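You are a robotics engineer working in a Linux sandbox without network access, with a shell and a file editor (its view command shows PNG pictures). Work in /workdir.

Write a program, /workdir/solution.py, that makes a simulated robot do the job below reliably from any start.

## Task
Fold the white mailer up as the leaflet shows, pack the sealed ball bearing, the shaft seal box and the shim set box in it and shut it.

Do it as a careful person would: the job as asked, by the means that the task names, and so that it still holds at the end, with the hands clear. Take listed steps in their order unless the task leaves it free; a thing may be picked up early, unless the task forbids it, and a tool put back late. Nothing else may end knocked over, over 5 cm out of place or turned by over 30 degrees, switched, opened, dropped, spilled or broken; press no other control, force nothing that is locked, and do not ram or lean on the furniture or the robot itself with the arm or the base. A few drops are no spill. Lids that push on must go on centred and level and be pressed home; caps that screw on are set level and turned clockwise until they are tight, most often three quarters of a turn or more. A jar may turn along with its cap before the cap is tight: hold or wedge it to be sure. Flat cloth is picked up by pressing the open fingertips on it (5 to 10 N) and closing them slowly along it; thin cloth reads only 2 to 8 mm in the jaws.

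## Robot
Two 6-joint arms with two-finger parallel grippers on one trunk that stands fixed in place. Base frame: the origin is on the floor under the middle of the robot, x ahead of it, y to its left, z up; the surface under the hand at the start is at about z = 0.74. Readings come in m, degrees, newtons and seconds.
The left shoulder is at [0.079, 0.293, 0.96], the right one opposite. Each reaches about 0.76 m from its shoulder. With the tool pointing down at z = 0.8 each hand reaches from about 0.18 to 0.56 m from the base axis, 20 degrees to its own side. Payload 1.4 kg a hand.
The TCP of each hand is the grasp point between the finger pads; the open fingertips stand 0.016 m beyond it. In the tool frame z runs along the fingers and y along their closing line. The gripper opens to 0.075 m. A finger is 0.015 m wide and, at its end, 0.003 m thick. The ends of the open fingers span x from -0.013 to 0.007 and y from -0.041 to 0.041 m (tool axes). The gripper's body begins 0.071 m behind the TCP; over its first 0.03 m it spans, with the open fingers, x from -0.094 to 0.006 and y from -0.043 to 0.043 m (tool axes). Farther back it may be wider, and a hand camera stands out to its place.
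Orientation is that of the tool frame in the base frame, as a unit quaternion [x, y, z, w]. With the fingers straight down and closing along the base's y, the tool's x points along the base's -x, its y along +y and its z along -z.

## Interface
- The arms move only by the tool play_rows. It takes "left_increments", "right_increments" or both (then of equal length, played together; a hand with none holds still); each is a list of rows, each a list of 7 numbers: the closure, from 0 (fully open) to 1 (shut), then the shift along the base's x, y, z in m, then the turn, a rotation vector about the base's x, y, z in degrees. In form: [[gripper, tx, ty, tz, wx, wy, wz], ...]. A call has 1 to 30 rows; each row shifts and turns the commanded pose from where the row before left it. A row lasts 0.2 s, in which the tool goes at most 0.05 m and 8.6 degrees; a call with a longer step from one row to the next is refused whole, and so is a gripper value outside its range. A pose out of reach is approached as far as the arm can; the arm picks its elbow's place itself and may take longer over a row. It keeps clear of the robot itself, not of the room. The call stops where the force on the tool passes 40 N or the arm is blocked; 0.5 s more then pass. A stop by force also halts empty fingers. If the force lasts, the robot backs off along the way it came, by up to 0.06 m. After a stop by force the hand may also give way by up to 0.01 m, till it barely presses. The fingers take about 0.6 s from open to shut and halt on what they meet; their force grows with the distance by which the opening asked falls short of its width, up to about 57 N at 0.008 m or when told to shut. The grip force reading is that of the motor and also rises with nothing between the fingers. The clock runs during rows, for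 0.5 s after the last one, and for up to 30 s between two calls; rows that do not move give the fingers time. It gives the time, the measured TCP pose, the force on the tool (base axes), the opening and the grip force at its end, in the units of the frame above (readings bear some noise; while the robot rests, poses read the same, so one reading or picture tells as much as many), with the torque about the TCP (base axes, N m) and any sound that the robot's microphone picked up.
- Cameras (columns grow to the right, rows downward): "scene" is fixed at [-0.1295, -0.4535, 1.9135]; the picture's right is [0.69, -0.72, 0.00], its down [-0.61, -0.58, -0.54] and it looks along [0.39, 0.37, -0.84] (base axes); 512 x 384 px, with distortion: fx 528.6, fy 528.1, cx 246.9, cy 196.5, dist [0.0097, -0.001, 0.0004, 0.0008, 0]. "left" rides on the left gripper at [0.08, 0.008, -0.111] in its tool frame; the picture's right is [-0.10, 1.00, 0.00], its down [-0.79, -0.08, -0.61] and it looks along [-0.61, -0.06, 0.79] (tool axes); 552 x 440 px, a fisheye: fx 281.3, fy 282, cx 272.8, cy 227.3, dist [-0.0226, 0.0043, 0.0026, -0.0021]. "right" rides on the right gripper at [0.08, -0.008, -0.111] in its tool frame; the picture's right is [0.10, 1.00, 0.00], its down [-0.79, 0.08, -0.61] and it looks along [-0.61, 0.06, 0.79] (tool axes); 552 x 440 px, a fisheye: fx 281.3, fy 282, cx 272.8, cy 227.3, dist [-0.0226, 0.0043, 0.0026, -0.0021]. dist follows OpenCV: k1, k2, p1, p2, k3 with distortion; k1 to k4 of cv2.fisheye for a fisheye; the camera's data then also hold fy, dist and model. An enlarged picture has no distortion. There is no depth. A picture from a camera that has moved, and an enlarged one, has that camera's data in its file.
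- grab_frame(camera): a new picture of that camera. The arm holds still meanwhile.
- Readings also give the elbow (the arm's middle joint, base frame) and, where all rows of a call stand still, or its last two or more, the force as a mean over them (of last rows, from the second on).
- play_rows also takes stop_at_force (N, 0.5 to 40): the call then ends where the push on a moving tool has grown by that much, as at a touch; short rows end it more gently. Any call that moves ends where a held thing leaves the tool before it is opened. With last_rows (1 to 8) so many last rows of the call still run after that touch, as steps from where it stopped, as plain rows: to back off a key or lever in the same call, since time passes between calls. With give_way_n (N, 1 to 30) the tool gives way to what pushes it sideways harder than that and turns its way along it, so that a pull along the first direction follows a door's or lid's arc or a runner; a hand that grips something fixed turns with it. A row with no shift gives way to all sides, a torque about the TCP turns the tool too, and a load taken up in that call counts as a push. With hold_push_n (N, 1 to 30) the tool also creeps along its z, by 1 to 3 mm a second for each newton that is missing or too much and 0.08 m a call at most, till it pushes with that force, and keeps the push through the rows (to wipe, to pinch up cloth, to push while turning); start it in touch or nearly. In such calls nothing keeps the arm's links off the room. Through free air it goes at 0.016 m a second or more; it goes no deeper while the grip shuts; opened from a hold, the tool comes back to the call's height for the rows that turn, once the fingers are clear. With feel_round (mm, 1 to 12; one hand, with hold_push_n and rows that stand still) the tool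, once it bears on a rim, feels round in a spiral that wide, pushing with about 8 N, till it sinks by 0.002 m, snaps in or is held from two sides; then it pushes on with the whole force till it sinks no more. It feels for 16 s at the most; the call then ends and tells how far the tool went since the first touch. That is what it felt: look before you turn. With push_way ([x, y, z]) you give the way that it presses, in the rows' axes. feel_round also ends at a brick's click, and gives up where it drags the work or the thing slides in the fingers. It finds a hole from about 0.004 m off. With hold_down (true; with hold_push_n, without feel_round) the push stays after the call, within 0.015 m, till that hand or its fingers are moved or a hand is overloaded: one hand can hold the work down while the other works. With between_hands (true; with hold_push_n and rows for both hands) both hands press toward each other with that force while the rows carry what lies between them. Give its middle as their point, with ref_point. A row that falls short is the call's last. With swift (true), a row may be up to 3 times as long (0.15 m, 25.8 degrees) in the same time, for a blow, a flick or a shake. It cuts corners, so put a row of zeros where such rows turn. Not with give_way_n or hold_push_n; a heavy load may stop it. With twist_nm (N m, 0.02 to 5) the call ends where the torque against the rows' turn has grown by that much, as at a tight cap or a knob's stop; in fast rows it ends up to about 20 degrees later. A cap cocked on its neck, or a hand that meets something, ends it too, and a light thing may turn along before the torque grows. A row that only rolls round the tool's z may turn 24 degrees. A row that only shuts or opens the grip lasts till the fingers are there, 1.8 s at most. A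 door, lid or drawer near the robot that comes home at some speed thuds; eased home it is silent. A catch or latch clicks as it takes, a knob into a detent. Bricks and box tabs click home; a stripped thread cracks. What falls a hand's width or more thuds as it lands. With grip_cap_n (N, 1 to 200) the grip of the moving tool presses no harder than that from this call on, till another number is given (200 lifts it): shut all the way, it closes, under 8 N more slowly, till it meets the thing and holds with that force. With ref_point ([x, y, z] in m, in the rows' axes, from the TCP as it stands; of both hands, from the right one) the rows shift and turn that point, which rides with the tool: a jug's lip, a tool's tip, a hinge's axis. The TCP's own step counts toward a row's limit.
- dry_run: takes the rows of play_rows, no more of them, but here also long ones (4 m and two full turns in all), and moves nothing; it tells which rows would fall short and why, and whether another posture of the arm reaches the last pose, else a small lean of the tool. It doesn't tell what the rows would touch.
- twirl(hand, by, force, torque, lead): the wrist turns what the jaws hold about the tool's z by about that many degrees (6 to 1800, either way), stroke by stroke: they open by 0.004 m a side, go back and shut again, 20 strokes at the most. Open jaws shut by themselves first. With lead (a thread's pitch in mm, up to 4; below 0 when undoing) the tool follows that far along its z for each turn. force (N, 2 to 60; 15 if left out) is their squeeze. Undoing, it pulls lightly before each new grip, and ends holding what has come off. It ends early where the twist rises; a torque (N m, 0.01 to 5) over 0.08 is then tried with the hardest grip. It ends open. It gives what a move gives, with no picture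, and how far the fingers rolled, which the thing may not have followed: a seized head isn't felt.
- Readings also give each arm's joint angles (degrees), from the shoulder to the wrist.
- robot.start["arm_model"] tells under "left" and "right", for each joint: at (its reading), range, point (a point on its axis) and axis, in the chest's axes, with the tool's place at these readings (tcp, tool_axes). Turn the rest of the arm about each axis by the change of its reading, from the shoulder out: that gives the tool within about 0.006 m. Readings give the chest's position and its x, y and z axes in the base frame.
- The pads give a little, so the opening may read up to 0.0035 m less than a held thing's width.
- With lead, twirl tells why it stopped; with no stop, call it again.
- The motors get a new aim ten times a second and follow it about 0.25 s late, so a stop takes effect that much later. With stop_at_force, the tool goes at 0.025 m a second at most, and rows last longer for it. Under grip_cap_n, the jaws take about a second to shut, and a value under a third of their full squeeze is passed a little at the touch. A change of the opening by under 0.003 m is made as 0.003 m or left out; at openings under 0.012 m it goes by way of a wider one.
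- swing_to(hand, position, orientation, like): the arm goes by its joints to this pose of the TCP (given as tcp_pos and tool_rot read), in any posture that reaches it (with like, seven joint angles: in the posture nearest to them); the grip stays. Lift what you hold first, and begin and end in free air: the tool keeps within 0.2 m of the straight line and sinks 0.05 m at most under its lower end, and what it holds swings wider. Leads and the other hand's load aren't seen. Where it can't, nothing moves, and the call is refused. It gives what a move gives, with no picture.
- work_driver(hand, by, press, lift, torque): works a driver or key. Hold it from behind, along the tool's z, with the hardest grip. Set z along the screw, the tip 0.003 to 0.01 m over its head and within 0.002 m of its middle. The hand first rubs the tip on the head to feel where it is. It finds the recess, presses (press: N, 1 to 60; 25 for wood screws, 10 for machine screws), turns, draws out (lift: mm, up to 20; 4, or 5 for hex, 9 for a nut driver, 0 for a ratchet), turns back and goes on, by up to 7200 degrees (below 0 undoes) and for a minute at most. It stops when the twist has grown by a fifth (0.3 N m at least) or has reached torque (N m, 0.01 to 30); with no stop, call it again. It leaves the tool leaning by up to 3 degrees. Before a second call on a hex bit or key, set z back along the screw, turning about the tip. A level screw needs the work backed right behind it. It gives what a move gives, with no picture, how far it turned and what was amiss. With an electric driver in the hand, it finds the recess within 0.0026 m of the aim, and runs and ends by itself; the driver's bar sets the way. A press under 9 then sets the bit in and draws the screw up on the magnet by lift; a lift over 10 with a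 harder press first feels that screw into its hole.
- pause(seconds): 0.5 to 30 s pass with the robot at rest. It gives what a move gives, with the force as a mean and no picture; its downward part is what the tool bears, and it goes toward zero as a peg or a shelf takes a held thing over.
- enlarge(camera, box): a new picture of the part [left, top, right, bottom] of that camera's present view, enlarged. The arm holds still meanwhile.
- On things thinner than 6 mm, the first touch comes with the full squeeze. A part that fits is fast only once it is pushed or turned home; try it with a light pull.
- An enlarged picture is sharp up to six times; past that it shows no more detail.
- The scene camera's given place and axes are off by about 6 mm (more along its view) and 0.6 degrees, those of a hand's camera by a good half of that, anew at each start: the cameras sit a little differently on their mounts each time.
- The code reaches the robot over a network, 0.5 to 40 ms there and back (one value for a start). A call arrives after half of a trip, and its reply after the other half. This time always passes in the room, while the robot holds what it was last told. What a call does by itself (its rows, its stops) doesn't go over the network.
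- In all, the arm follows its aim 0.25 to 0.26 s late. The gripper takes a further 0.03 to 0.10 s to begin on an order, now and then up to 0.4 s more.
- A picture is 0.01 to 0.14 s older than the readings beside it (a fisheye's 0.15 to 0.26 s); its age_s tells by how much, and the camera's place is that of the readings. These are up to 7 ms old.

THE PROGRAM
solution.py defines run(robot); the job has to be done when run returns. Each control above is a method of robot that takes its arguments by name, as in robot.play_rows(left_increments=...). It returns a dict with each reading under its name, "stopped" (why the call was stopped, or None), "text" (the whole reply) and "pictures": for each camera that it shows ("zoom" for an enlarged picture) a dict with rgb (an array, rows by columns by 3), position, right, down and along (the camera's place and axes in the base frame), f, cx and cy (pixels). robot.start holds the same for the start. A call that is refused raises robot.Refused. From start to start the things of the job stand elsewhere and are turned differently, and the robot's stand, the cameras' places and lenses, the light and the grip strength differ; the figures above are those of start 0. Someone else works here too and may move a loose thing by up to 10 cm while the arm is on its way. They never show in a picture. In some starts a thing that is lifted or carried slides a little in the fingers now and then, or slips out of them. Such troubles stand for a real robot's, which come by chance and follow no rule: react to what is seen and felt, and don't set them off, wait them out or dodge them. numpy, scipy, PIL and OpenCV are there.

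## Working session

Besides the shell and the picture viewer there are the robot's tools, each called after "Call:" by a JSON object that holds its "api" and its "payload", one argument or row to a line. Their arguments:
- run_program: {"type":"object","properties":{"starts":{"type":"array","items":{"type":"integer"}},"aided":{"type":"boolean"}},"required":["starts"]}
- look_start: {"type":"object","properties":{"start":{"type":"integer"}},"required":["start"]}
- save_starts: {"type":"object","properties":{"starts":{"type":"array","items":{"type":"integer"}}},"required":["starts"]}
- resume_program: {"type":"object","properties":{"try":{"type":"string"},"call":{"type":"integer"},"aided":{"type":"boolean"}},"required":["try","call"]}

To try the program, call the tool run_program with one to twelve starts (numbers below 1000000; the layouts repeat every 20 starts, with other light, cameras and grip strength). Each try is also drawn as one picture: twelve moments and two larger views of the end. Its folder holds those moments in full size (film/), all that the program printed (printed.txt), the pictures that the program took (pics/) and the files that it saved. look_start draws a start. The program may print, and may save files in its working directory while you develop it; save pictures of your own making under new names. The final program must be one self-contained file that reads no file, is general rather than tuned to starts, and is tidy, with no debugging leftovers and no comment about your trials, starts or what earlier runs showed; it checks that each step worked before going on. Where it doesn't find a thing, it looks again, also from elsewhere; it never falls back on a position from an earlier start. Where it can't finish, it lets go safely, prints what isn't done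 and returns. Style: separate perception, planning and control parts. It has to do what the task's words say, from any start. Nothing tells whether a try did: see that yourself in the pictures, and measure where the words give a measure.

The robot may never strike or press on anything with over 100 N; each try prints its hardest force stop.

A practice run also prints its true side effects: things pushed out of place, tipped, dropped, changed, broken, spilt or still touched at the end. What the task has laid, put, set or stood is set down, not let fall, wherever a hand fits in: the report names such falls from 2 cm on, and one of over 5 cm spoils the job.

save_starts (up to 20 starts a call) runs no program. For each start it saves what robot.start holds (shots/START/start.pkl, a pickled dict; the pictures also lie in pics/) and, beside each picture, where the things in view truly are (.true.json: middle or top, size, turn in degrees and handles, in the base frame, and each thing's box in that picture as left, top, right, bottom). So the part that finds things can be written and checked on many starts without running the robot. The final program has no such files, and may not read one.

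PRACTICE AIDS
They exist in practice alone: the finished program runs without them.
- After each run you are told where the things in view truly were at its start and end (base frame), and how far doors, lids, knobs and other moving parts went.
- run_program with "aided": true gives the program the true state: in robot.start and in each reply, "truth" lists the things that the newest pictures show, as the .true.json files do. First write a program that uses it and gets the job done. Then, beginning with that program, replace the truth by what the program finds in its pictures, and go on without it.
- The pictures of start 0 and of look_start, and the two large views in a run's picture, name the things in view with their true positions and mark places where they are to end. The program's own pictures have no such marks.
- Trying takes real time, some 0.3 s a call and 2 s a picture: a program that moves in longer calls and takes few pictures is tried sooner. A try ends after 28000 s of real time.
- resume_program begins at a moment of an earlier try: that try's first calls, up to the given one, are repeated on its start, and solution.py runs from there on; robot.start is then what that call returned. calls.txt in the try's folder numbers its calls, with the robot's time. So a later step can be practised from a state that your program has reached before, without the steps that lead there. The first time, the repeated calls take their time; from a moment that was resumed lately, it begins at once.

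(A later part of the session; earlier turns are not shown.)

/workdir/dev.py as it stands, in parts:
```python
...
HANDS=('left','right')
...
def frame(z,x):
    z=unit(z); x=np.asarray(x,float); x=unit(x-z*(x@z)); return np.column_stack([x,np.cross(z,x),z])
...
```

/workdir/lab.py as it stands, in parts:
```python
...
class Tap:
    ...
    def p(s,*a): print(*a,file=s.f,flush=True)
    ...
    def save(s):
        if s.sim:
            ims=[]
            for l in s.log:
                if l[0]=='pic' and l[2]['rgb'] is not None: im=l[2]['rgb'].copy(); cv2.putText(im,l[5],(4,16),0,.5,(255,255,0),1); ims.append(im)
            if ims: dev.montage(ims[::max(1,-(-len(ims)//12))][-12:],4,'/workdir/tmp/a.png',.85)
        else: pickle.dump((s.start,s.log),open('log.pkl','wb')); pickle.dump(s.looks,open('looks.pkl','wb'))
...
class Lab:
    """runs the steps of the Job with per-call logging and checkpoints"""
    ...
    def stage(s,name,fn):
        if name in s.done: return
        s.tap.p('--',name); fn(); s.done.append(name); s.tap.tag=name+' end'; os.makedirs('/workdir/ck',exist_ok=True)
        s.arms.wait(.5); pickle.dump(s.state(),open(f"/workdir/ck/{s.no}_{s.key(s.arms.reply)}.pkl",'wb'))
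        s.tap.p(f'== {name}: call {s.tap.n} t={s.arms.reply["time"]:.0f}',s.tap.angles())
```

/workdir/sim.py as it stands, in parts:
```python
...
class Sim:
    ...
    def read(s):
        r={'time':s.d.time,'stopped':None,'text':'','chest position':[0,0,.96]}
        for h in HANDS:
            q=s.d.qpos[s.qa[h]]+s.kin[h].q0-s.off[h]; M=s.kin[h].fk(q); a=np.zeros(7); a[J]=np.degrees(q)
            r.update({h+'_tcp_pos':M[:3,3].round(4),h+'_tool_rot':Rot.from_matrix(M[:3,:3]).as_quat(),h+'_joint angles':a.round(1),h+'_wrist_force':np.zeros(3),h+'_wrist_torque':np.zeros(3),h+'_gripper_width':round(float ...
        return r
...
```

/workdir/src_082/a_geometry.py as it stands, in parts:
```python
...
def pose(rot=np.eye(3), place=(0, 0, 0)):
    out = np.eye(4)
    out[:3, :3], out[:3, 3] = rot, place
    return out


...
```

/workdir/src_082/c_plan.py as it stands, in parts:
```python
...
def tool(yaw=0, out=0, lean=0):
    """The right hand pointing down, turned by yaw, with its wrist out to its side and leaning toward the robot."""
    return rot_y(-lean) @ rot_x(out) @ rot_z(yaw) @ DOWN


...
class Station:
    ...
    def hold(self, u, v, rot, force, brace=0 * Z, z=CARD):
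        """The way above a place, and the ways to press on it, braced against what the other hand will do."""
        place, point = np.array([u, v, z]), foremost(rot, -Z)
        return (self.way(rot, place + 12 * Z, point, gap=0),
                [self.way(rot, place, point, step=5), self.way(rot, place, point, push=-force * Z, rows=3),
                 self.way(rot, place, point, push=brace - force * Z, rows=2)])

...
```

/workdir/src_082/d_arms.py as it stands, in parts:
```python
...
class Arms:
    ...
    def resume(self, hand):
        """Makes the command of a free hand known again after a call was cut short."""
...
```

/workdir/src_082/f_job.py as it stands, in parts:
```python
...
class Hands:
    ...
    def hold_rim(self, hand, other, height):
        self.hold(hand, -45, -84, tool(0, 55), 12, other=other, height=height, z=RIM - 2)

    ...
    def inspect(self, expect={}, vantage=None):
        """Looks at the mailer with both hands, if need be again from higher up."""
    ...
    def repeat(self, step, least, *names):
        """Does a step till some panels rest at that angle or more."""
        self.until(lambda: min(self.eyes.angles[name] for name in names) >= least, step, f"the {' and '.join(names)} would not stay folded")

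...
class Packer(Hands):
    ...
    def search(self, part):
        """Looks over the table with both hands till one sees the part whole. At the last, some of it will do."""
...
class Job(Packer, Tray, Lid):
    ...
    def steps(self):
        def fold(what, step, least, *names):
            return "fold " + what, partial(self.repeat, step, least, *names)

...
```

```bash
cd /workdir && awk '$1>=284 && $1<=304 {printf "%s:%s%s ", $1,$2,($4=="play_rows"?"":"("$4")")}' runs/083_start144/calls.txt; echo; sed -n '/^class Arms/,$p' src/d_arms.py
```

```text
284:508.5 285:509.4 286:512.2 287:512.9 288:516.4 289:518.5 290:519.8 291:521.1 292:522.2 293:523.5 294:526.2 295:530.1 296:530.8(swing_to) 297:535.6 298:536.3(swing_to) 299:537.2 300:539.7 301:541.2 302:545.2 303:545.2(grab_frame) 304:545.2(grab_frame) 
class Arms:
    """Moves both arms along paths of true poses."""

    def __init__(self, robot):
        self.robot = robot
        self.reply = robot.start
        self.clicks = 0
        self.arm = {hand: Arm(hand, robot.start) for hand in HANDS}

    def where(self, hand):
        return self.arm[hand].true_pose(read_joints(self.reply, hand))

    def aim(self, hand):
        return self.arm[hand].true_pose(self.arm[hand].q)

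    def opening(self, hand):
        return self.reply[hand + "_gripper_width"] / MM

    def squeeze(self, hand):
        return self.reply[hand + "_grasp_force"]

    def above_aim(self, hand):
        """How far the fingertips stand above their aim."""
        return apply(self.where(hand) - self.aim(hand), np.array(TIP) * MM)[2]

    def down_force(self, hand):
        """How hard (N) a hand pushes down: its planned load, and what its lag adds."""
        arm = self.arm[hand]
        return self.above_aim(hand) / arm.give(np.eye(6)[2])[2] - arm.load[2]

    def move(self, paths, **options):
        """Plays a list of ways for each hand, both at once."""
        return self.play({hand: self.arm[hand].rows_for(ways) for hand, ways in paths.items()}, **options)

    def play(self, rows, carrying=False, **options):
        """Plays rows, and tells whether all of them ran.

        It goes on after a row that falls a little short, and, unless a part is carried, after card has left the jaws."""
        count = max(len(part) for part in rows.values())
        trails = {hand: self.arm[hand].trail[-len(part):] for hand, part in rows.items()}
        for hand, part in rows.items():
            self.arm[hand].trail = []
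            part += [[part[-1][0], 0, 0, 0, 0, 0, 0]] * (count - len(part))
        for first in range(0, count, 30):
            chunk = {hand + "_increments": [[float(x) for x in row] for row in part[first:first + 30]]
                     for hand, part in rows.items()}
            self.reply = self.robot.play_rows(**chunk, **options)
            self.clicks += str(self.reply.get("heard")).count("click")
            short = re.search(r"out of reach.*?row (\d+)(?:.*?short by ([\d.]+) m)?", self.reply["text"])
            if self.reply["stopped"]:
                row = re.search(r"row (\d+)", self.reply["text"])
                done = min(first + (int(row[1]) if row else 30), count - 1)
                for arm in self.arm.values():
                    arm.restart(self.reply)
                    arm.lost = True
                go_on = not carrying and "left the tool" in self.reply["stopped"]
            elif short:
                done = first + int(short[1])
                for hand, trail in trails.items():
                    self.arm[hand].rewind(*trail[min(done, len(trail)) - 1])
                go_on = float(short[2] or 1) < 0.01
            else:
                continue
            if not go_on or done == count:
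                return go_on
            return self.play({hand: self.arm[hand].retrace(trail[min(done, len(trail) - 1):]) for hand, trail in trails.items()},
                             carrying=carrying, **options)
        return True

    def follow(self, hand, ways, chunk=3, hold=0):
        """Plays a path against creases in short calls, and holds its end for some seconds.

        While the hand lags, the planned load is scaled up and the aim runs ahead; far behind, the path waits."""
        effort, lead, ahead = 1.0, 0.0, Z
        places = [apply(p, np.array(TIP) * MM) for p in [self.aim(hand)] + [way.pose for way in ways]]
        legs = []
        for way, step in zip(ways, np.diff(places, axis=0)):
            ahead = unit(step) if np.linalg.norm(step) > 0.5 * MM else ahead
            legs.append((way, ahead))
        parts = [legs[i:i + chunk] for i in range(0, len(legs), chunk)]
        for part in parts + [[(ways[-1]._replace(rows=7), ahead)]] * round(hold / 2):
            for _ in range(4):
                aims = [way._replace(pose=pose(place=lead * MM * ahead) @ way.pose, load=way.load * effort) for way, ahead in part]
                if not self.move({hand: aims}):
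                    return False
                way, ahead = part[-1]
                lag = apply(way.pose - self.where(hand), np.array(TIP) * MM) @ ahead / MM
                swing = 0.3 * self.arm[hand].give(way.load) @ ahead / MM
                gain = 0.6 * lag / (swing ** 2 + 3 ** 2)
                effort = np.clip(effort + gain * 0.3 * swing, 0.5, 2.2)
                lead = np.clip(lead + gain * 3 ** 2, -10, 12)
                part = [(way._replace(rows=2), ahead)]
                if lag < 9:
                    break
            else:
                return False
        return True

    def track(self, hand, ways, axes):
        """Plays a path whose loads are guesses, and tells whether the fingertips stayed near it.

        Along some axes the loads are corrected by what the fingertips miss."""
        arm, more = self.arm[hand], np.zeros(6)
        for first in range(0, len(ways), 2):
            self.move({hand: [way._replace(load=way.load + more) for way in ways[first:first + 2]]})
            miss = apply(self.aim(hand) - self.where(hand), np.array(TIP) * MM)
            if np.linalg.norm(miss) > 27 * MM:
                return False
            give = np.column_stack([arm.give(load) for load in np.eye(6)[axes]])
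            more[axes] = np.clip(more[axes] + 0.6 * np.linalg.solve(give[axes], miss[axes]), -7, 7)
        return True

    def resume(self, hand):
        """Makes the command of a free hand known again after a call was cut short."""
        arm = self.arm[hand]
        if not arm.lost:
            return
        standing = self.reply
        try:
            self.reply = self.robot.swing_to(hand=hand, position=standing[hand + "_tcp_pos"],
                                             orientation=standing[hand + "_tool_rot"], like=standing[hand + "_joint angles"])
        except self.robot.Refused:
            return
        arm.restart(standing)
        arm.lost = False

    def settle(self, *hands, within=1.5):
        """Trims the joints of free hands till they stand where they are meant to."""
        for _ in range(3):
            rows = {}
            for hand in hands:
                arm = self.arm[hand]
                if np.linalg.norm(apply(self.where(hand) - self.aim(hand), np.array(TIP) * MM)) < within * MM:
                    continue
                miss = arm.q - read_joints(self.reply, hand)
                off = abs(miss) >= np.radians(0.17)
                pulling = np.sign(miss) * arm.side > 0.99
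                arm.trim = arm.trim + np.where(off, miss * np.where(pulling, 0.9, 0.3), 0)
                arm.side = np.where(off, np.sign(miss), arm.side)
                rows[hand] = arm.step_to(arm.q, arm.load) + arm.step_to(arm.q, arm.load)
            if not rows:
                return
            self.play(rows)

    def wait(self, seconds):
        self.reply = self.robot.pause(seconds=seconds)
```

```bash
cd /workdir && python3 - <<'EOF'
import re,glob,collections
import numpy as np
E=collections.defaultdict(list); n=collections.Counter()
for f in sorted(glob.glob('runs/0[5-8][0-9]_start*/log.txt')):
    step=None
    for l in open(f):
        if l.startswith('--'): step=l[3:].strip()
        if l.startswith('  LOOK') and step in('fold the right ears','fold the left ears','fold the left wall','fold the right wall'):
            n[step]+=1
            for k,a,b in re.findall(r'([LR][BF]E)=(-?\d+)/(-?\d+)',l):
                if int(b)>30: E[step].append((int(a),int(b),k,f.split('/')[1]))
for s,v in E.items():
    d=np.array([a-b for a,b,_,_ in v]); print(s,n[s],len(v),'err pct',np.percentile(d,[0,5,50,95,100]),'low:',sorted(v)[:8])
EOF
sed -n '/^def read_mailer/,/^def /p' src/b_sight.py; sed -n '/^def fit/,/^def /p' src/b_sight.py
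```

```text
fold the right ears 57 114 err pct [-1. -1.  0.  1.  1.] low: [(82, 81, 'RBE', '081_start133'), (82, 82, 'RBE', '054_start3'), (82, 82, 'RBE', '057_start37'), (82, 82, 'RBE', '060_start41'), (82, 82, 'RBE', '072_start62'), (82, 82, 'RBE', '081_start41'), (83, 82, 'RBE', '055_start13'), (83, 83, 'RBE', '053_start0')]
fold the left ears 59 115 err pct [0. 0. 1. 1. 2.] low: [(83, 82, 'LBE', '054_start3'), (83, 82, 'LBE', '055_start3'), (83, 82, 'LBE', '060_start24'), (83, 82, 'LBE', '072_start29'), (83, 82, 'LBE', '072_start62'), (83, 82, 'LBE', '081_start125'), (83, 83, 'LBE', '053_start18'), (83, 83, 'LBE', '053_start5')]
fold the left wall 177 45 err pct [-14. -14.  -6.   7.   8.] low: [(74, 68, 'RBE', '069_start34'), (75, 71, 'RBE', '069_start66'), (76, 72, 'RBE', '069_start66'), (76, 73, 'RBE', '069_start41'), (78, 71, 'RBE', '069_start66'), (78, 71, 'RBE', '069_start66'), (79, 71, 'RBE', '069_start66'), (79, 72, 'RBE', '069_start66')]
def read_mailer(views, frame, angles, expect):
    """Fits the mailer from the angles that a step should have left, and checks each of these against all others."""
    sprung = [name for name, angle in angles.items() if angle not in (0, 90)]
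    doubts = {**dict.fromkeys(sprung, 3), **dict.fromkeys(expect, 8)}
    found = fit(views, frame, {**angles, **expect}, doubts)
    if support(found, angles) > support(found, {}) + 20:
        found = fit(views, frame, angles, doubts)
    for name, angle in expect.items():
        choices = [found.angles[name], *np.arange(min(0, angles[name], angle) - 12, max(0, angles[name], angle) + 12, 3)]
        scores = [support(found, {name: choice}, carried_by(name)) for choice in choices]
        if max(scores) > scores[0] + 0.2 * abs(scores[0]) + 10:
            found = fit(views, found.frame, {**found.angles, name: choices[np.argmax(scores)]}, doubts)
    return found


def find_blank(view):
def fit(views, frame, angles, doubts, loose=(20, 6), slack=(1.5, 0.3), reaches=(14, 9, 5, 3, 2)):
    """Fits the mailer's pose and fold angles to pictures.

    doubts says by how many degrees some angles may be off; loose, how far (mm, degrees) the mailer may have slid;
    slack, how far each camera may be from its known place."""
    names = list(doubts)
    prior = 1 / np.r_[loose[0], loose, list(doubts.values()), np.tile(np.repeat(slack, 3), len(views))] ** 2

    def state(x, index=None):
        own = np.zeros(6) if index is None else x[3 + len(names):].reshape(-1, 6)[index]
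        return (frame @ pose(rot_z(x[2]), [*x[:2] * MM, 0]) @ pose(exp_rot(np.radians(own[3:])), own[:3] * MM),
                {**angles, **{name: angles.get(name, 0) + change for name, change in zip(names, x[3:])}})

    def offsets(x, index, edges):
        poses = OUTLINE.poses(*state(x, index))[edges.panel]
        places = np.einsum("nij,nj->ni", poses[:, :3, :3], edges.point) + poses[:, :3, 3]
        return ((views[index].project(places) - edges.pixels) * edges.way).sum(1)

    x, information, matched = np.zeros(len(prior)), np.diag(prior), 0
    for reach in reaches:
        parts = []
        for index, view in enumerate(views):
            edges = OUTLINE.seen(view, *state(x, index))
            if len(edges.panel) >= 10:
                slopes = [offsets(x + 0.01 * step, index, edges) / 0.01 for step in np.eye(len(x))]
                parts.append((*match(view, edges, reach), np.column_stack(slopes)))
        if not parts:
            break
        shift, found, slopes = map(np.concatenate, zip(*parts))
        move = np.zeros(len(x))
        for width in (1, 0.5, 0.25, 0.25):
            weight = 0.3 * found / (1 + ((slopes @ move - shift) / (width * reach)) ** 2) ** 2
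            information = slopes.T @ (slopes * weight[:, None]) + np.diag(prior)
            move = np.linalg.solve(information, slopes.T @ (weight * shift) - prior * x)
        x, matched = x + move, int((found & (abs(slopes @ move - shift) < 1)).sum())
    frame_found, angles_found = state(x)
    aligned = [view.placed(frame_found @ inverse(state(x, index)[0]) @ view.place) for index, view in enumerate(views)]
    return Fit(frame_found, angles_found, aligned, np.sqrt(np.diag(np.linalg.inv(information))), matched)


def carried_by(name):
```

```bash
cd /workdir && python3 - <<'EOF'
import re,glob,collections
out=[]
for f in sorted(glob.glob('runs/0[5-8][0-9]_start*/log.txt')):
    t=open(f).read()
    m=re.search(r'== fold the left wall.*RBE=(\d+) RFE=(\d+)',t)
    if m:
        sec=t.split('-- fold the right wall')[1].split('\n==')[0] if '-- fold the right wall' in t else None
        out.append((int(m[1]),int(m[2]),f.split('/')[1],None if sec is None else sec.count('LOOK'),'== fold the right wall' in t))
out.sort(); print(len(out)); print(out[:16]); print(out[-5:])
EOF
grep -n "hold_rim" -B3 -A8 src/f_job.py | sed -n 14,50p; sed -n '/^def support/,/^def /p' src/b_sight.py; cat tmp/fuzz.py | head -40
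```

```text
42
[(77, 83, '060_start47', 3, True), (79, 83, '060_start41', 3, True), (80, 83, '066_start24', 2, True), (81, 83, '081_start133', 3, True), (82, 83, '057_start24', 3, True), (82, 83, '057_start28', 3, True), (82, 83, '057_start30', 3, True), (82, 83, '060_start37', 3, True), (82, 83, '060_start53', 3, True), (82, 83, '072_start24', 3, True), (82, 83, '072_start41', 3, True), (82, 83, '072_start62', 3, True), (82, 83, '081_start126', 3, True), (82, 83, '081_start41', 3, True), (82, 84, '055_start13', 1, True), (82, 84, '055_start7', 1, True)]
[(84, 83, '057_start40', 3, True), (84, 83, '060_start58', 3, True), (84, 84, '068_start56', None, False), (84, 84, '072_start56', 3, True), (84, 84, '081_start125', 3, True)]
467-
468-    def twist_tuck(self, hand="right"):
469-        beyond, draw, pinch, over, away = self.station(hand).tuck_twist(self.eyes.angles)
470:        self.hold_rim(OTHER[hand], beyond, HIGH)
471-        self.arms.move({hand: draw})
472-        if self.pinch(hand, pinch):
473-            self.arms.move({hand: over})
474-            self.arms.move({hand: away})
475-        else:
476-            self.drop_card(hand)
477-        self.let_go(OTHER[hand])
478-        self.inspect({"lid": -14, "tuck": 60})
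--
482-        other, angles = OTHER[hand], self.eyes.angles
483-        beyond, bend, enter = self.station(hand).lid_tuck(angles["back wall"] + angles["lid"], angles["tuck"])
484-        if angles["lid"] < 15:
485:            self.hold_rim(other, beyond, 240)
486-        else:
487-            self.go({hand: beyond}, 240)
488-        bent = self.arms.track(hand, bend, [0, 2])
489-        self.let_go(other)
490-        self.arms.move({other: [self.station(other).way(*SHUT_VANTAGE, gap=OPEN)]})
491-        return bent and self.arms.track(hand, enter, [2])
492-
493-    def press_lid(self, hand):
def support(found, changes, panels=slice(None)):
    """The number of edge points that speak for some panels, with some fold angles changed."""
    return sum(agreement(view, found.frame, {**found.angles, **changes})[panels].sum() for view in found.views)


def merit(found):
"""runs the whole job on a kinematic mock with random mishaps, to catch plain errors. usage: fuzz.py first last rate [file]"""
import sys,glob,pickle,inspect,time,traceback
for _f in ([sys.argv[4]] if len(sys.argv)>4 else sorted(glob.glob('/workdir/src/[a-z]_*.py'))): exec(compile(open(_f).read(),_f,'exec'),globals())
import json
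class Refused(Exception): pass
class Mock:
    Refused=Refused
    def __init__(s,k,rate):
        s.start=pickle.load(open(f'/workdir/shots/{k%20}/start.pkl','rb')); s.rng=np.random.default_rng(k); s.rate=rate; s.r={a:b for a,b in s.start.items() if a not in('pictures','truth')}; s.n=0; s.t=0
        s.cmd={h:read_pose(s.start,h) for h in HANDS}
    def bad(s,k=1): return s.rng.random()<s.rate*k
    def play_rows(s,left_increments=None,right_increments=None,grip_cap_n=None):
        st=[f.function for f in inspect.stack(0)]; s.n+=1; r=dict(s.r,stopped=None,text='',heard=None)
        for h,rows in zip(HANDS,(left_increments,right_increments)):
            if rows is None: continue
            a=np.array(rows); assert a.shape[1]==7 and 1<=len(a)<=30 and np.isfinite(a).all() and (np.linalg.norm(a[:,1:4],axis=1)<=.05).all() and (np.linalg.norm(a[:,4:],axis=1)<=8.6).all() and (a[:,0]>=0).all() and (a[:,0]<=1).all(),a
            arm=s.arms.arm[h]; q=np.array(r[h+'_joint angles']); q[JOINTS]=np.degrees(arm.q)+(s.rng.normal(0,2,6) if s.bad(.1) else 0); P=arm.chain.forward(np.radians(q[JOINTS])); w=(1-a[-1,0])*75
            if w<1 and not s.bad():
                fr={f.function:f.frame.f_locals for f in inspect.stack(0)}
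                w=next((f['part'].size[1]-1 for f in fr.values() if isinstance(f.get('part'),Part)),9.5 if 'turn_down' in fr else 2.2)
            r.update({h+'_joint angles':list(q),h+'_tcp_pos':list(P[:3,3]),h+'_tool_rot':list(Rotation.from_matrix(P[:3,:3]).as_quat()),h+'_gripper_width':w*MM}); n=len(rows)
        s.t+=.2*n+.5
        if 'stroke' in st and not s.bad(3): r['heard']='click, click'
        k=s.rng.integers(1,n+1)
        if s.bad(.1): r['stopped']=r['text']=f'stopped in row {k} (left hand): '+s.rng.choice(['the held thing left the tool','the force on the tool passed its limit'])
        elif s.bad(.1): r['text']=f"right hand out of reach, approached as far as the arm can: row {k} (row {k}: the arm would meet the other arm; short by {s.rng.choice([.003,.02])} m and 3.0 degrees)"
        s.r=r; return r
    def swing_to(s,**k):
        if s.bad(): raise Refused('no')
        return dict(s.r,stopped=None,text='')
    def pause(s,seconds): assert .5<=seconds<=30; s.t+=seconds; return dict(s.r,stopped=None,text='')
RealEyes=Eyes; RealArms=Arms
class Arms(RealArms):
    def __init__(s,robot): super().__init__(robot); robot.arms=s
class Eyes(RealEyes):
    def __init__(s,arms):
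        super().__init__(arms); s.m=arms.robot; s.T={}
        for f in glob.glob(f'/workdir/shots/{K%20}/pics/*.true.json'):
            d=json.load(open(f)); s.T.update({t['name']:t for t in (d if isinstance(d,list) else d['things'])})
        s.true={p:pose(rot_z(s.T[p.name]['yaw']),[*s.T[p.name]['centre'][:2],TABLE]) if p.name in s.T else pose(place=[.5,.3*SIGN[p.hand],TABLE]) for p in PARTS}
```

```bash
cd /workdir && python3 - <<'EOF'
import sys; sys.path.insert(0,'tmp'); from ed import Ed
with Ed('f_job') as e:
    e.rep('''STUCK = 13  # the push (N) beyond which the jaws count as stuck on it
''','''STUCK = 13  # the push (N) beyond which the jaws count as stuck on it
EAR_IN = 77  # the least angle at which an ear is clear of the side wall
''')
    e.rep('''    def fold_ears(self, hand):
        angles = self.eyes.angles
        self.hold(OTHER[hand], 0, -195, tool(-10), 10)
        for wall in ("front", "back"):
            if angles[f"{hand} {wall} ear"] >= 72:
''','''    def locked(self, side):
        return self.eyes.angles[side + " inner wall"] >= 90

    def fold_ears(self, hand):
        self.repeat(partial(self.twist_ears, hand), EAR_IN, hand + " front ear", hand + " back ear")

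    def twist_ears(self, hand):
        angles = self.eyes.angles
        if self.locked(OTHER[hand]):
            self.hold_rim(OTHER[hand], None, HIGH)
        else:
            self.hold(OTHER[hand], 0, -195, tool(-10), 10)
        for wall in ("front", "back"):
            if angles[f"{hand} {wall} ear"] >= EAR_IN:
''')
    e.rep('''        self.inspect({"lid": -61})
''','''        self.inspect({"lid": -61, **({} if self.locked(OTHER[hand]) else {OTHER[hand] + " back ear": 82})})
''')
    e.rep('''        """Rolls a side wall in over its ears and locks it. One that gets away from the fingers is let spring back."""
        other, names = OTHER[hand], [f"{hand} {name}" for name in SIDE_WALL]
''','''        """Rolls a side wall in over its ears and locks it. One that gets away from the fingers is let spring back.

        An ear that has come to stand out over the flat wall would keep it from rising, so it is folded in again first."""
        other, names = OTHER[hand], [f"{hand} {name}" for name in SIDE_WALL]
        if self.eyes.angles[names[0]] < 20:
            self.fold_ears(hand)
''')
    e.rep('''        first = angles[other + " inner wall"] < 90
''','''        first = not self.locked(other)
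''')
    e.rep('''                *(fold(f"the {side} ears", partial(self.fold_ears, side), 72, side + " front ear", side + " back ear") for side in HANDS[::-1]),
''','''                *((f"fold the {side} ears", partial(self.fold_ears, side)) for side in HANDS[::-1]),
''')
EOF
cat > exp.py <<'EOF'
from lab import *
import traceback
UPTO="fold the right wall"; WATCH={}
def run(robot):
    Lab.nearest=lambda s,r:max(glob.glob('/workdir/ck/144_54*.pkl'),key=lambda f:-os.path.getmtime(f))
    L=Lab(robot)
    try:
        L.arms.reply=robot.start
        for h in HANDS: L.arms.arm[h].lost=True; L.arms.resume(h)
        L.job.inspect({"lid": -61,"right back ear":82})
        for n,f in L.job.steps():
            L.watch=WATCH.get(n); L.stage(n,f)
            if n==UPTO: return
    except (Trouble,robot.Refused) as e: L.tap.p('== TROUBLE',e); print('TROUBLE',e)
    except Exception: L.tap.p('== ERROR',traceback.format_exc()); print('ERROR')
    finally: L.tap.save()
EOF
ls ck/144_5*; cp stub.py solution.py; sed -n '/^def ramp/,/^def behind/p' src/c_plan.py
```

```text
ck/144_547.4_63.pkl
def ramp(x, *pairs):
    return np.interp(x, *zip(*pairs))


def rolled(outer, turn):
    """The angles of the right side's creases when they have that turn in all."""
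    top = ramp(turn - outer, (0, 0), (100, 80), (160, 90))
    return {"right outer wall": outer, "right wall top": top, "right inner wall": turn - outer - top}


def behind(rot, gap, inward):
```

Call:
{"api": "resume_program", "payload": {
  "try": "082_start144",
  "call": 295,
  "aided": true
}}

```text
start 144: the program ran to its end; ended at 661 s after 67 calls; force stops 0; side effects: none; picture: runs/086_start144/film.png
truly, at the start (base frame, m): white mailer middle [0.335, 0.08, 0.741], turned -113.0 degrees; sealed ball bearing middle [0.525, 0.217, 0.75], turned 180.0 degrees; white mailer inside top [0.339, 0.078, 0.743], turned -113.0 degrees; shaft seal box middle [0.533, -0.231, 0.749], turned 131.0 degrees; shim set box middle [0.387, -0.243, 0.748], turned 66.0 degrees; white mailer right back ear middle [0.372, -0.069, 0.741], turned to 0.0 degrees (shut 90.0, open 0.0); white mailer right lid wing middle [0.463, -0.094, 0.741], turned to 0.0 degrees (shut 90.0, open 0.0); white mailer front wall middle [0.25, 0.116, 0.741], turned to 0.0 degrees (shut 90.0, open 0.0); white mailer right inner wall middle [0.257, -0.104, 0.741], turned to 0.0 degrees (shut 90.0, open 0.0); white mailer right wall top middle [0.271, -0.072, 0.741], turned to 0.0 degrees (shut 90.0, open 0.0); white mailer left outer wall middle [0.386, 0.199, 0.741], turned to 0.0 degrees (shut 90.0, open 0.0); white mailer left front ear middle [0.298, 0.228, 0.741], turned to -0.0 degrees (shut 90.0, open 0.0); white mailer right outer wall middle [0.284, -0.04, 0.741], turned to 0.0 degrees (shut 90.0, open 0.0); white mailer back wall middle [0.421, 0.043, 0.741], turned to -0.0 degrees (shut 90.0, open 0.0); white mailer left wall top middle [0.399, 0.231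, 0.741], turned to 0.0 degrees (shut 90.0, open 0.0); white mailer right front ear middle [0.203, 0.003, 0.741], turned to -0.0 degrees (shut 90.0, open 0.0)
truly, at the end (base frame, m): white mailer middle [0.378, 0.013, 0.741], turned -92.0 degrees; sealed ball bearing middle [0.525, 0.217, 0.75], turned 180.0 degrees; white mailer inside top [0.382, 0.013, 0.743], turned -92.0 degrees; shaft seal box middle [0.507, -0.248, 0.749], turned -180.0 degrees; shim set box middle [0.353, -0.303, 0.748], turned 0.0 degrees; white mailer right lid wing middle [0.483, -0.095, 0.847], turned to 40.8 degrees (shut 90.0, open 0.0); white mailer left lid wing middle [0.497, 0.12, 0.833], turned to 0.1 degrees (shut 90.0, open 0.0); white mailer left wall top middle [0.381, 0.108, 0.804], turned to 94.6 degrees (shut 90.0, open 0.0); white mailer right wall top middle [0.375, -0.082, 0.804], turned to 93.5 degrees (shut 90.0, open 0.0); white mailer left back ear middle [0.415, 0.107, 0.772], turned to 89.5 degrees (shut 90.0, open 0.0); white mailer right back ear middle [0.409, -0.083, 0.772], turned to 89.5 degrees (shut 90.0, open 0.0); white mailer left outer wall middle [0.381, 0.111, 0.773], turned to 89.6 degrees (shut 90.0, open 0.0); white mailer right outer wall middle [0.375, -0.086, 0.773], turned to 89.6 degrees (shut 90.0, open 0.0); white mailer left inner wall middle [0.381, 0.104, 0.773], turned to 84.7 degrees (shut 90.0, open 0.0); white mailer right inner wall middle [0.375, -0.078, 0.773], turned to 85.9 degrees (shut 90.0, open 0.0); white mailer lid middle [0.493, 0.009, 0.833], turned to -60.7 degrees (shut 90.0, open 0.0)
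truly, parts that move: white mailer right back ear turns from 90 (shut) to 0 (open) degrees: 0 at the start, 0 to 148.2 on the way, 89.5 at the end; white mailer right lid wing turns from 90 (shut) to 0 (open) degrees: 0 at the start, 0 to 40.8 on the way, 40.8 at the end; white mailer front wall turns from 90 (shut) to 0 (open) degrees: 0 at the start, 0 to 89.2 on the way, 89.2 at the end; white mailer right inner wall turns from 90 (shut) to 0 (open) degrees: 0 at the start, 0 to 104.8 on the way, 85.9 at the end; white mailer right wall top turns from 90 (shut) to 0 (open) degrees: 0 at the start, 0 to 99.5 on the way, 93.5 at the end; white mailer left outer wall turns from 90 (shut) to 0 (open) degrees: 0 at the start, 0 to 90.3 on the way, 89.6 at the end; white mailer left front ear turns from 90 (shut) to 0 (open) degrees: -0 at the start, -0 to 89.9 on the way, 89.5 at the end; white mailer right outer wall turns from 90 (shut) to 0 (open) degrees: 0 at the start, 0 to 90.4 on the way, 89.6 at the end
```

```bash
cd /workdir && cut -c1-190 runs/086_start144/log.txt
```

```text
  LOOK[310] True m289 q0.43 at 379,6,y0 off -2,-4,y0.2 L=-61/-64 RBE=69/70 RLW=44/41 1.6s
-- fold the right wall
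[311] travel l(-46,82,78) e(-1,-1,-0) w0 BW=88 FW=88 LBE=90 LFE=90 LIW=88 LOW=90 LWT=91 L=-64 RBE=70 RFE=83 RLW=41 box=381,10,1,y0,t0 ez=31
[312] hold l(-48,82,65) e(-3,-1,-1) w0 box=381,10,0,y0,t0 ez=32
[313] travel r(4,-108,72) e(-2,-1,-0) w26 LIW=86 LWT=93 box=381,10,1,y0,t0 ez=31
[315] twist_ears:363 r(30,-109,43) e(-0,-0,-0) w26 
[316] pinch:75 r(30,-106,44) e(-0,1,1) w2 LWT=95 box=382,11,2,y1,t1 ez=30
[317] twist_ears:365 x1.0+0 r(31,-74,42) e(-2,4,-1) w2 RBE=117 box=381,11,1,y0,t0 ez=31
[318] twist_ears:365 x1.0-2 r(43,-62,41) e(-2,4,-2) w2 L=-61 RBE=148 box=380,10,1,y-1,t0
[319] twist_ears:365 x1.0-1 r(41,-63,41) e(-4,2,-2) w2 box=378,9,1,y-2,t0
[320] twist_ears:366 r(4,-96,82) e(3,3,2) w24 RBE=84
  LOOK[324] True m366 q0.45 at 374,6,y-3 off -3,-3,y-0.5 LWT=90/95 LIW=90/85 RFE=84/83 RBE=84/84 1.6s
[325] travel l(-1,39,18) e(-1,-1,0) w0 r(6,-209,14) e(-2,-2,0) w56 
[328] hold l(1,37,7) e(1,-3,2) w0 box=378,9,0,y-2,t0 ez=32
[329] pry:296 r(3,-201,7) e(-6,1,0) w56 
[330] pry:297 x1.0+0 r(2,-195,41) e(-6,2,1) w56 RIW=10 ROW=5 RWT=11
[331] pry:297 x1.0-0 r(5,-174,70) e(-3,7,-1) w56 RIW=15 ROW=14 RWT=24
[332] pry:297 x0.9-1 r(5,-146,90) e(-3,12,-4) w56 ROW=21 RWT=44
[333] pry:297 x0.7-1 r(5,-140,95) e(-3,9,-4) w56 RIW=12 ROW=26
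[334] pry:298 r(3,-197,65) e(-5,2,-2) w56 RIW=1 ROW=7 RWT=19
  LOOK[338] True m347 q0.44 at 375,7,y-2 off -3,-2,y-0.2 LWT=90/95 LIW=90/85 ROW=9/7 RWT=17/19 RIW=1/1 1.2s
[339] travel l(-1,38,17) e(-1,-1,-1) w0 r(-11,-251,23) e(-3,-1,-1) w0 
[341] hold l(0,38,8) e(0,-2,2) w0 
[342] roll_side:410 r(-14,-218,7) e(-6,1,-2) w0 
[343] roll_side:411 x1.0+0 r(-9,-202,39) e(-1,2,1) w0 ROW=14 RWT=23
[344] roll_side:411 x1.0-1 r(-9,-181,65) e(-1,0,-1) w0 RIW=5 ROW=25 RWT=31 box=378,8,0,y-2,t0
[345] roll_side:411 x1.0+0 r(-10,-159,82) e(-3,0,-3) w14 RIW=7 ROW=42 RWT=34
[346] roll_side:411 x1.0+1 r(-11,-131,90) e(-4,0,-1) w38 RBE=87 RFE=87 ROW=64
[347] roll_side:411 x1.0+0 r(-10,-99,84) e(-5,3,0) w63 RBE=89 RFE=89 ROW=84
[348] roll_side:411 x1.0-1 r(-8,-85,69) e(-4,-0,-1) w74 RIW=11 ROW=90 RWT=44
[349] roll_side:411 x1.0-1 r(-9,-78,52) e(-4,-1,-2) w74 RWT=68
[351] turn_down:434 x1.0+0 r(-8,-75,40) e(-2,-1,-3) w64.4 RWT=93 box=378,9,0,y-2,t0
[352] turn_down:434 x0.9-1 r(-8,-72,35) e(-1,2,-0) w55.4 RIW=17 RWT=99 box=378,11,0,y-2,t0
[353] turn_down:434 x0.9-1 r(-8,-73,27) e(-0,5,2) w44.1 RIW=36 box=378,13,0,y-2,t0
[354] turn_down:434 x1.0+0 r(-8,-78,16) e(-0,4,-2) w36.3 RIW=52 box=377,12,0,y-1,t0
  NOTE 355 ['stopped in row 8 (right hand): the held thing left the tool; the commanded pose is now the measured one'] []
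[356] turn_down:434 r(-7,-90,13) e(1,5,0) w9.4 RIW=104 RWT=76 box=377,15,1,y-2,t0 ez=31
[356] turn_down:434 r(-7,-90,13) e(1,5,0) w9.4 
[357] stroke:448 r(-8,-95,36) e(0,-0,-1) w17.2 g0 RIW=101 RWT=78 box=377,14,0,y-2,t0 ez=32
[358] stroke:449 r(-7,-95,36) e(1,-0,-1) w10.1 g0 RIW=99 RWT=80 box=377,12,1,y-2,t0 ez=31
  NOTE 359 ['heard: click, click'] [('heard', 'click, click')]
[359] stroke:454 r(-8,-95,35) e(0,0,0) w12.9 g0 box=377,13,0,y-2,t0 ez=32
[360] roll_side:416 r(1,-89,92) e(9,6,7) w28 RWT=82 box=378,13,0,y-2,t0
[363] travel r(2,-88,79) e(2,2,1) w0 
[367] press_side:385 r(-3,-92,65) e(-3,-2,-1) w0 RIW=86 RWT=93 box=378,13,1,y-2,t0 ez=31
  LOOK[371] True m346 q0.41 at 377,10,y-2 off -1,-3,y-0.3 L=-62/-61 LWT=90/95 LIW=90/85 RWT=90/94 RIW=90/86 1.1s
== fold the right wall: call 372 t=661 BW=89 FW=89 LBE=90 LFE=90 LIW=85 LOW=90 LWT=95 L=-61 RBE=90 RFE=90 RIW=86 RLW=41 ROW=90 RWT=94 box=378,13,0,y-2,t0 ez=31
```

```bash
cd /workdir && sed -i 's/^EAR_IN = 77/EAR_IN = 78/' src/f_job.py && python3 - <<'EOF'
s=open('exp.py').read()
s=s.replace('''        L.job.inspect({"lid": -61,"right back ear":82})
''','''        L.eyes.frame=L.eyes.frame@pose(place=[.008,.01,0]); L.eyes.angles.update({"right back ear":69,"right outer wall":1,"right wall top":17,"right inner wall":1})
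        L.job.inspect({"right outer wall":42,"right wall top":30,"right inner wall":10})
''')
open('exp.py','w').write(s)
EOF
```

```text
(no output)
```

Call:
{"api": "resume_program", "payload": {
  "try": "082_start144",
  "call": 343,
  "aided": true
}}

```text
start 144: the program ran to its end; ended at 1285 s after 359 calls; force stops 0; side effects: none; picture: runs/087_start144/film.png
truly, at the start (base frame, m): white mailer middle [0.335, 0.08, 0.741], turned -113.0 degrees; sealed ball bearing middle [0.525, 0.217, 0.75], turned 180.0 degrees; white mailer inside top [0.339, 0.078, 0.743], turned -113.0 degrees; shaft seal box middle [0.533, -0.231, 0.749], turned 131.0 degrees; shim set box middle [0.387, -0.243, 0.748], turned 66.0 degrees; white mailer right back ear middle [0.372, -0.069, 0.741], turned to 0.0 degrees (shut 90.0, open 0.0); white mailer right lid wing middle [0.463, -0.094, 0.741], turned to 0.0 degrees (shut 90.0, open 0.0); white mailer front wall middle [0.25, 0.116, 0.741], turned to 0.0 degrees (shut 90.0, open 0.0); white mailer right inner wall middle [0.257, -0.104, 0.741], turned to 0.0 degrees (shut 90.0, open 0.0); white mailer right wall top middle [0.271, -0.072, 0.741], turned to 0.0 degrees (shut 90.0, open 0.0); white mailer left outer wall middle [0.386, 0.199, 0.741], turned to 0.0 degrees (shut 90.0, open 0.0); white mailer left front ear middle [0.298, 0.228, 0.741], turned to -0.0 degrees (shut 90.0, open 0.0); white mailer right outer wall middle [0.284, -0.04, 0.741], turned to 0.0 degrees (shut 90.0, open 0.0); white mailer back wall middle [0.421, 0.043, 0.741], turned to -0.0 degrees (shut 90.0, open 0.0); white mailer left wall top middle [0.399, 0.231, 0.741], turned to 0.0 degrees (shut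 90.0, open 0.0); white mailer right front ear middle [0.203, 0.003, 0.741], turned to -0.0 degrees (shut 90.0, open 0.0)
truly, at the end (base frame, m): white mailer middle [0.399, -0.007, 0.742], turned -45.0 degrees; sealed ball bearing middle [0.525, 0.217, 0.75], turned 180.0 degrees; white mailer inside top [0.402, -0.004, 0.743], turned -45.0 degrees; shaft seal box middle [0.507, -0.248, 0.749], turned -180.0 degrees; shim set box middle [0.353, -0.303, 0.748], turned 0.0 degrees; white mailer left lid wing middle [0.401, 0.152, 0.834], turned to 0.0 degrees (shut 90.0, open 0.0); white mailer right lid wing middle [0.55, -0.004, 0.847], turned to 38.7 degrees (shut 90.0, open 0.0); white mailer right inner wall middle [0.522, -0.128, 0.778], turned to -1.5 degrees (shut 90.0, open 0.0); white mailer left wall top middle [0.331, 0.059, 0.804], turned to 94.5 degrees (shut 90.0, open 0.0); white mailer lid middle [0.479, 0.074, 0.833], turned to -61.4 degrees (shut 90.0, open 0.0); white mailer tuck flap middle [0.533, 0.129, 0.876], turned to 0.0 degrees (shut 90.0, open 0.0); white mailer left outer wall middle [0.329, 0.062, 0.773], turned to 89.6 degrees (shut 90.0, open 0.0); white mailer left inner wall middle [0.334, 0.057, 0.773], turned to 84.8 degrees (shut 90.0, open 0.0); white mailer right back ear middle [0.491, -0.05, 0.772], turned to 87.3 degrees (shut 90.0, open 0.0); white mailer right wall top middle [0.515, -0.121, 0.745], turned to 74.8 degrees (shut 90.0, open 0.0); white mailer right front ear middle [0.449, -0.107, 0.771], turned to 66.3 degrees (shut 90.0, open 0.0)
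truly, parts that move: white mailer right back ear turns from 90 (shut) to 0 (open) degrees: 0 at the start, 0 to 151.5 on the way, 87.3 at the end; white mailer right lid wing turns from 90 (shut) to 0 (open) degrees: 0 at the start, 0 to 44.4 on the way, 38.7 at the end; white mailer front wall turns from 90 (shut) to 0 (open) degrees: 0 at the start, 0 to 91.2 on the way, 90.6 at the end; white mailer right inner wall turns from 90 (shut) to 0 (open) degrees: 0 at the start, -3 to 14.6 on the way, -1.5 at the end; white mailer right wall top turns from 90 (shut) to 0 (open) degrees: 0 at the start, 0 to 158 on the way, 74.8 at the end; white mailer left outer wall turns from 90 (shut) to 0 (open) degrees: 0 at the start, 0 to 89.7 on the way, 89.6 at the end; white mailer left front ear turns from 90 (shut) to 0 (open) degrees: -0 at the start, -0 to 89.6 on the way, 89.5 at the end; white mailer right outer wall turns from 90 (shut) to 0 (open) degrees: 0 at the start, -12.8 to 26.2 on the way, -0.1 at the end
TROUBLE the right wall would not lock
```

```bash
cd /workdir && cut -c1-170 runs/087_start144/log.txt | head -60; grep -E '^(==|  LOOK)' runs/087_start144/log.txt | cut -c1-190 | tail -12
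```

```text
  LOOK[310] True m252 q0.32 at 380,11,y-1 off -2,-1,y-0.1 L=-60/-64 RBE=70/82 ROW=23/7 RWT=46/88 RIW=24/2 RLW=44/41 1.4s
-- fold the right wall
[311] travel l(1,39,18) e(1,-1,-0) w0 r(-10,-251,24) e(-2,-1,-0) w0 BW=88 FW=88 LBE=90 LFE=90 LIW=88 LOW=90 LWT=91 L=-61 RBE=82 RFE=84 RIW=2 RLW=41 ROW=7 RWT=88 box=382,1
[314] hold l(0,39,7) e(0,-1,2) w0 
[315] roll_side:410 r(-14,-218,7) e(-6,1,-2) w0 
[316] roll_side:411 x1.0+0 r(-8,-202,39) e(0,1,1) w0 
[317] roll_side:411 x1.0-1 r(-10,-179,69) e(-2,3,3) w0 
[318] roll_side:411 x0.9-2 r(-13,-158,83) e(-5,3,-0) w15 
[319] roll_side:411 x0.9-2 r(-10,-132,90) e(-4,3,-1) w38 RWT=94
[320] roll_side:411 x0.9-2 r(-11,-104,82) e(-6,1,-3) w62 ROW=9 RWT=114
[321] roll_side:411 x0.9-2 r(-9,-88,65) e(-4,-3,-5) w74 RBE=85 RIW=4 ROW=6 RWT=137
[322] roll_side:411 x0.9-1 r(-8,-82,48) e(-4,-4,-7) w74 RBE=97 RFE=97 RIW=6 ROW=2 RWT=154
[324] turn_down:434 x1.0+0 r(-6,-77,38) e(-1,-4,-5) w64.0 RBE=101 RFE=101 RWT=158 box=384,15,0,y-1,t0
[325] turn_down:434 x0.9-1 r(-6,-76,32) e(1,-3,-3) w55.0 RBE=99 RFE=99 RWT=155 box=384,17,0,y-1,t0
[326] turn_down:434 x0.8-2 r(-6,-77,26) e(2,0,-0) w44.5 box=384,19,0,y-2,t0
[327] turn_down:434 x0.8-1 r(-6,-79,19) e(2,2,-0) w36.3 RBE=101 RFE=101 RWT=158 box=385,20,0,y-2,t0
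[328] turn_down:434 r(-3,-88,28) e(5,7,15) w12.9 FW=86 RBE=92 RFE=92 RIW=11 ROW=-13 box=385,20,6,y-2,t3 ez=26
[329] stroke:448 r(-6,-94,37) e(2,1,0) w16.8 g0 RBE=84 RFE=84 RIW=4 ROW=0 RWT=144 box=387,25,0,y-3,t0 ez=32
[330] stroke:449 r(-6,-94,37) e(2,1,0) w10.1 g4 FW=88 box=387,26,1,y-3,t0 ez=31
[331] stroke:454 r(-7,-94,35) e(1,1,0) w10.1 g5 box=386,26,0,y-3,t0 ez=32
[332] stroke:454 r(-7,-92,32) e(1,3,5) w10.5 g6 RBE=87 RFE=87 RWT=148 box=386,26,1,y-3,t0 ez=31
[333] stroke:454 r(-6,-90,28) e(2,5,9) w10.9 g8 FW=91 RBE=90 RFE=90 RWT=151
[334] stroke:454 r(-6,-90,28) e(2,5,17) w10.9 g8 box=386,26,0,y-3,t0 ez=32
[335] stroke:448 r(-6,-94,36) e(2,1,1) w16.8 g0 RBE=85 RFE=85 RWT=145 box=387,29,0,y-3,t0
[336] stroke:449 r(-6,-94,37) e(1,1,2) w10.1 g1 box=387,31,1,y-3,t0 ez=31
[337] stroke:454 r(-7,-94,36) e(1,1,3) w9.7 g1 box=387,31,0,y-3,t0 ez=32
[338] stroke:454 r(-7,-92,32) e(1,3,7) w10.1 g3 RBE=88 RFE=88 RWT=148
[339] stroke:454 r(-7,-90,29) e(1,5,12) w10.5 g4 RBE=90 RFE=90 RWT=151
[340] stroke:454 r(-7,-90,27) e(1,5,18) w10.5 g4 
[341] stroke:448 r(-7,-95,37) e(1,-0,-0) w17.5 g0 RBE=84 RFE=84 RWT=143 box=387,34,0,y-4,t0
[342] stroke:449 r(-8,-96,38) e(0,-1,0) w9.7 g4 box=386,35,1,y-4,t0 ez=31
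[343] stroke:454 r(-8,-95,36) e(-0,0,0) w9.7 g4 
[344] stroke:454 r(-8,-94,33) e(0,1,5) w10.1 g5 RBE=87 RFE=87 RWT=147
[345] stroke:454 r(-7,-92,30) e(1,3,10) w10.5 g7 RBE=89 RFE=89 RWT=150
[346] stroke:454 r(-7,-92,28) e(1,3,16) w10.5 g7 box=386,35,0,y-4,t0 ez=32
[347] stroke:448 r(-6,-94,35) e(2,1,2) w17.5 g0 RBE=86 RFE=86 RWT=146 box=387,38,0,y-4,t0
[348] stroke:449 r(-7,-94,35) e(1,1,2) w11.3 g4 box=387,39,0,y-4,t0
[349] stroke:454 r(-7,-94,33) e(1,1,2) w11.3 g4 box=387,39,1,y-4,t0 ez=31
[350] stroke:454 r(-6,-93,30) e(2,2,7) w11.7 g6 RBE=89 RFE=89 RWT=149
[351] stroke:454 r(-7,-92,28) e(1,3,13) w11.7 g7 RWT=151 box=387,39,0,y-4,t0 ez=32
[352] stroke:454 r(-6,-91,27) e(2,4,20) w11.7 g7 RBE=91
[353] stroke:448 r(-7,-97,38) e(1,-2,-2) w16.8 g0 RBE=83 RFE=84 RWT=142 box=387,41,0,y-4,t0
[354] stroke:449 r(-8,-97,39) e(0,-2,-1) w10.1 g4 box=386,42,1,y-4,t0 ez=31
[355] stroke:454 r(-8,-96,37) e(-0,-1,-1) w10.1 g4 
[356] stroke:454 r(-8,-95,35) e(0,0,5) w10.1 g5 RBE=85 RWT=145
[357] stroke:454 r(-7,-94,31) e(1,1,9) w10.5 g7 RBE=88 RFE=88 RWT=148
[358] stroke:454 r(-8,-93,28) e(0,2,14) w10.5 g8 RBE=90 RFE=90 RWT=151 box=386,42,0,y-4,t0 ez=32
[359] stroke:448 r(-7,-93,33) e(1,2,-2) w17.2 g0 RBE=88 RFE=88 RWT=149
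[360] stroke:449 r(-7,-93,34) e(1,2,-1) w9.0 g2 box=385,42,1,y-3,t0 ez=31
[361] stroke:454 r(-7,-94,33) e(1,1,-0) w9.0 g2 box=385,42,0,y-3,t0 ez=32
[362] stroke:454 r(-7,-93,30) e(1,2,5) w9.4 g3 RBE=90 RFE=90 RWT=151
[363] stroke:454 r(-8,-93,29) e(0,2,12) w9.4 g3 
[364] stroke:454 r(-8,-91,27) e(0,4,18) w9.7 g5 RBE=92 RFE=92
[365] drop_card:71 r(-18,-92,103) e(1,0,-3) w75 RBE=82 RFE=84 RIW=2 RWT=94 box=387,52,0,y-5,t0
  LOOK[368] True m365 q0.47 at 388,51,y-6 off 2,-1,y-0.7 RBE=70/82 ROW=2/1 RWT=46/94 RIW=51/2 2.2s
[369] travel l(-45,82,77) e(-0,-0,-1) w0 
[370] hold l(-46,81,66) e(-1,-1,0) w0 LWT=94 box=387,52,1,y-5,t0 ez=31
[371] travel r(6,-108,71) e(-0,-1,-1) w26 LIW=86
[375] twist_ears:363 r(30,-107,52) e(-0,2,9) w26 box=396,56,0,y0,t0 ez=30
[376] pinch:75 r(31,-109,49) e(1,-3,5) w0 RBE=68 box=396,56,0,y1,t0
  LOOK[310] True m252 q0.32 at 380,11,y-1 off -2,-1,y-0.1 L=-60/-64 RBE=70/82 ROW=23/7 RWT=46/88 RIW=24/2 RLW=44/41 1.4s
  LOOK[368] True m365 q0.47 at 388,51,y-6 off 2,-1,y-0.7 RBE=70/82 ROW=2/1 RWT=46/94 RIW=51/2 2.2s
  LOOK[381] True m272 q0.40 at 396,55,y-0 off -0,-2,y-1.5 LWT=90/95 LIW=90/85 RFE=81/84 RBE=69/70 RWT=46/94 RIW=51/2 1.6s
  LOOK[396] True m320 q0.46 at 393,53,y-2 off 0,-2,y-1.4 LWT=90/95 LIW=90/84 RFE=82/84 RBE=86/87 RWT=46/94 RIW=51/2 1.6s
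  LOOK[450] True m307 q0.35 at 396,55,y2 off 1,-2,y-0.1 LWT=90/95 LIW=90/85 RFE=82/72 RBE=86/71 ROW=92/-0 RWT=39/75 RIW=46/-2 2.2s
  LOOK[502] True m310 q0.34 at 398,46,y9 off 1,-0,y0.0 LWT=90/95 LIW=90/85 RFE=82/66 RBE=86/70 ROW=89/-0 RWT=43/75 RIW=49/-1 2.0s
  LOOK[556] True m248 q0.28 at 390,30,y26 off 1,-0,y-0.6 LWT=90/95 LIW=90/85 RFE=82/66 ROW=93/-0 RWT=90/75 RIW=90/-2 RLW=39/44 2.2s
  LOOK[610] True m244 q0.26 at 390,12,y36 off 0,-0,y0.1 LWT=90/95 LIW=90/85 RFE=82/66 RBE=85/70 ROW=91/-0 RWT=43/75 RIW=48/-2 2.3s
  LOOK[664] True m251 q0.27 at 400,-7,y46 off 1,-1,y0.5 LWT=90/94 LIW=90/85 RFE=82/66 ROW=96/-0 RWT=90/75 RIW=90/-2 2.4s
== TROUBLE the right wall would not lock
```

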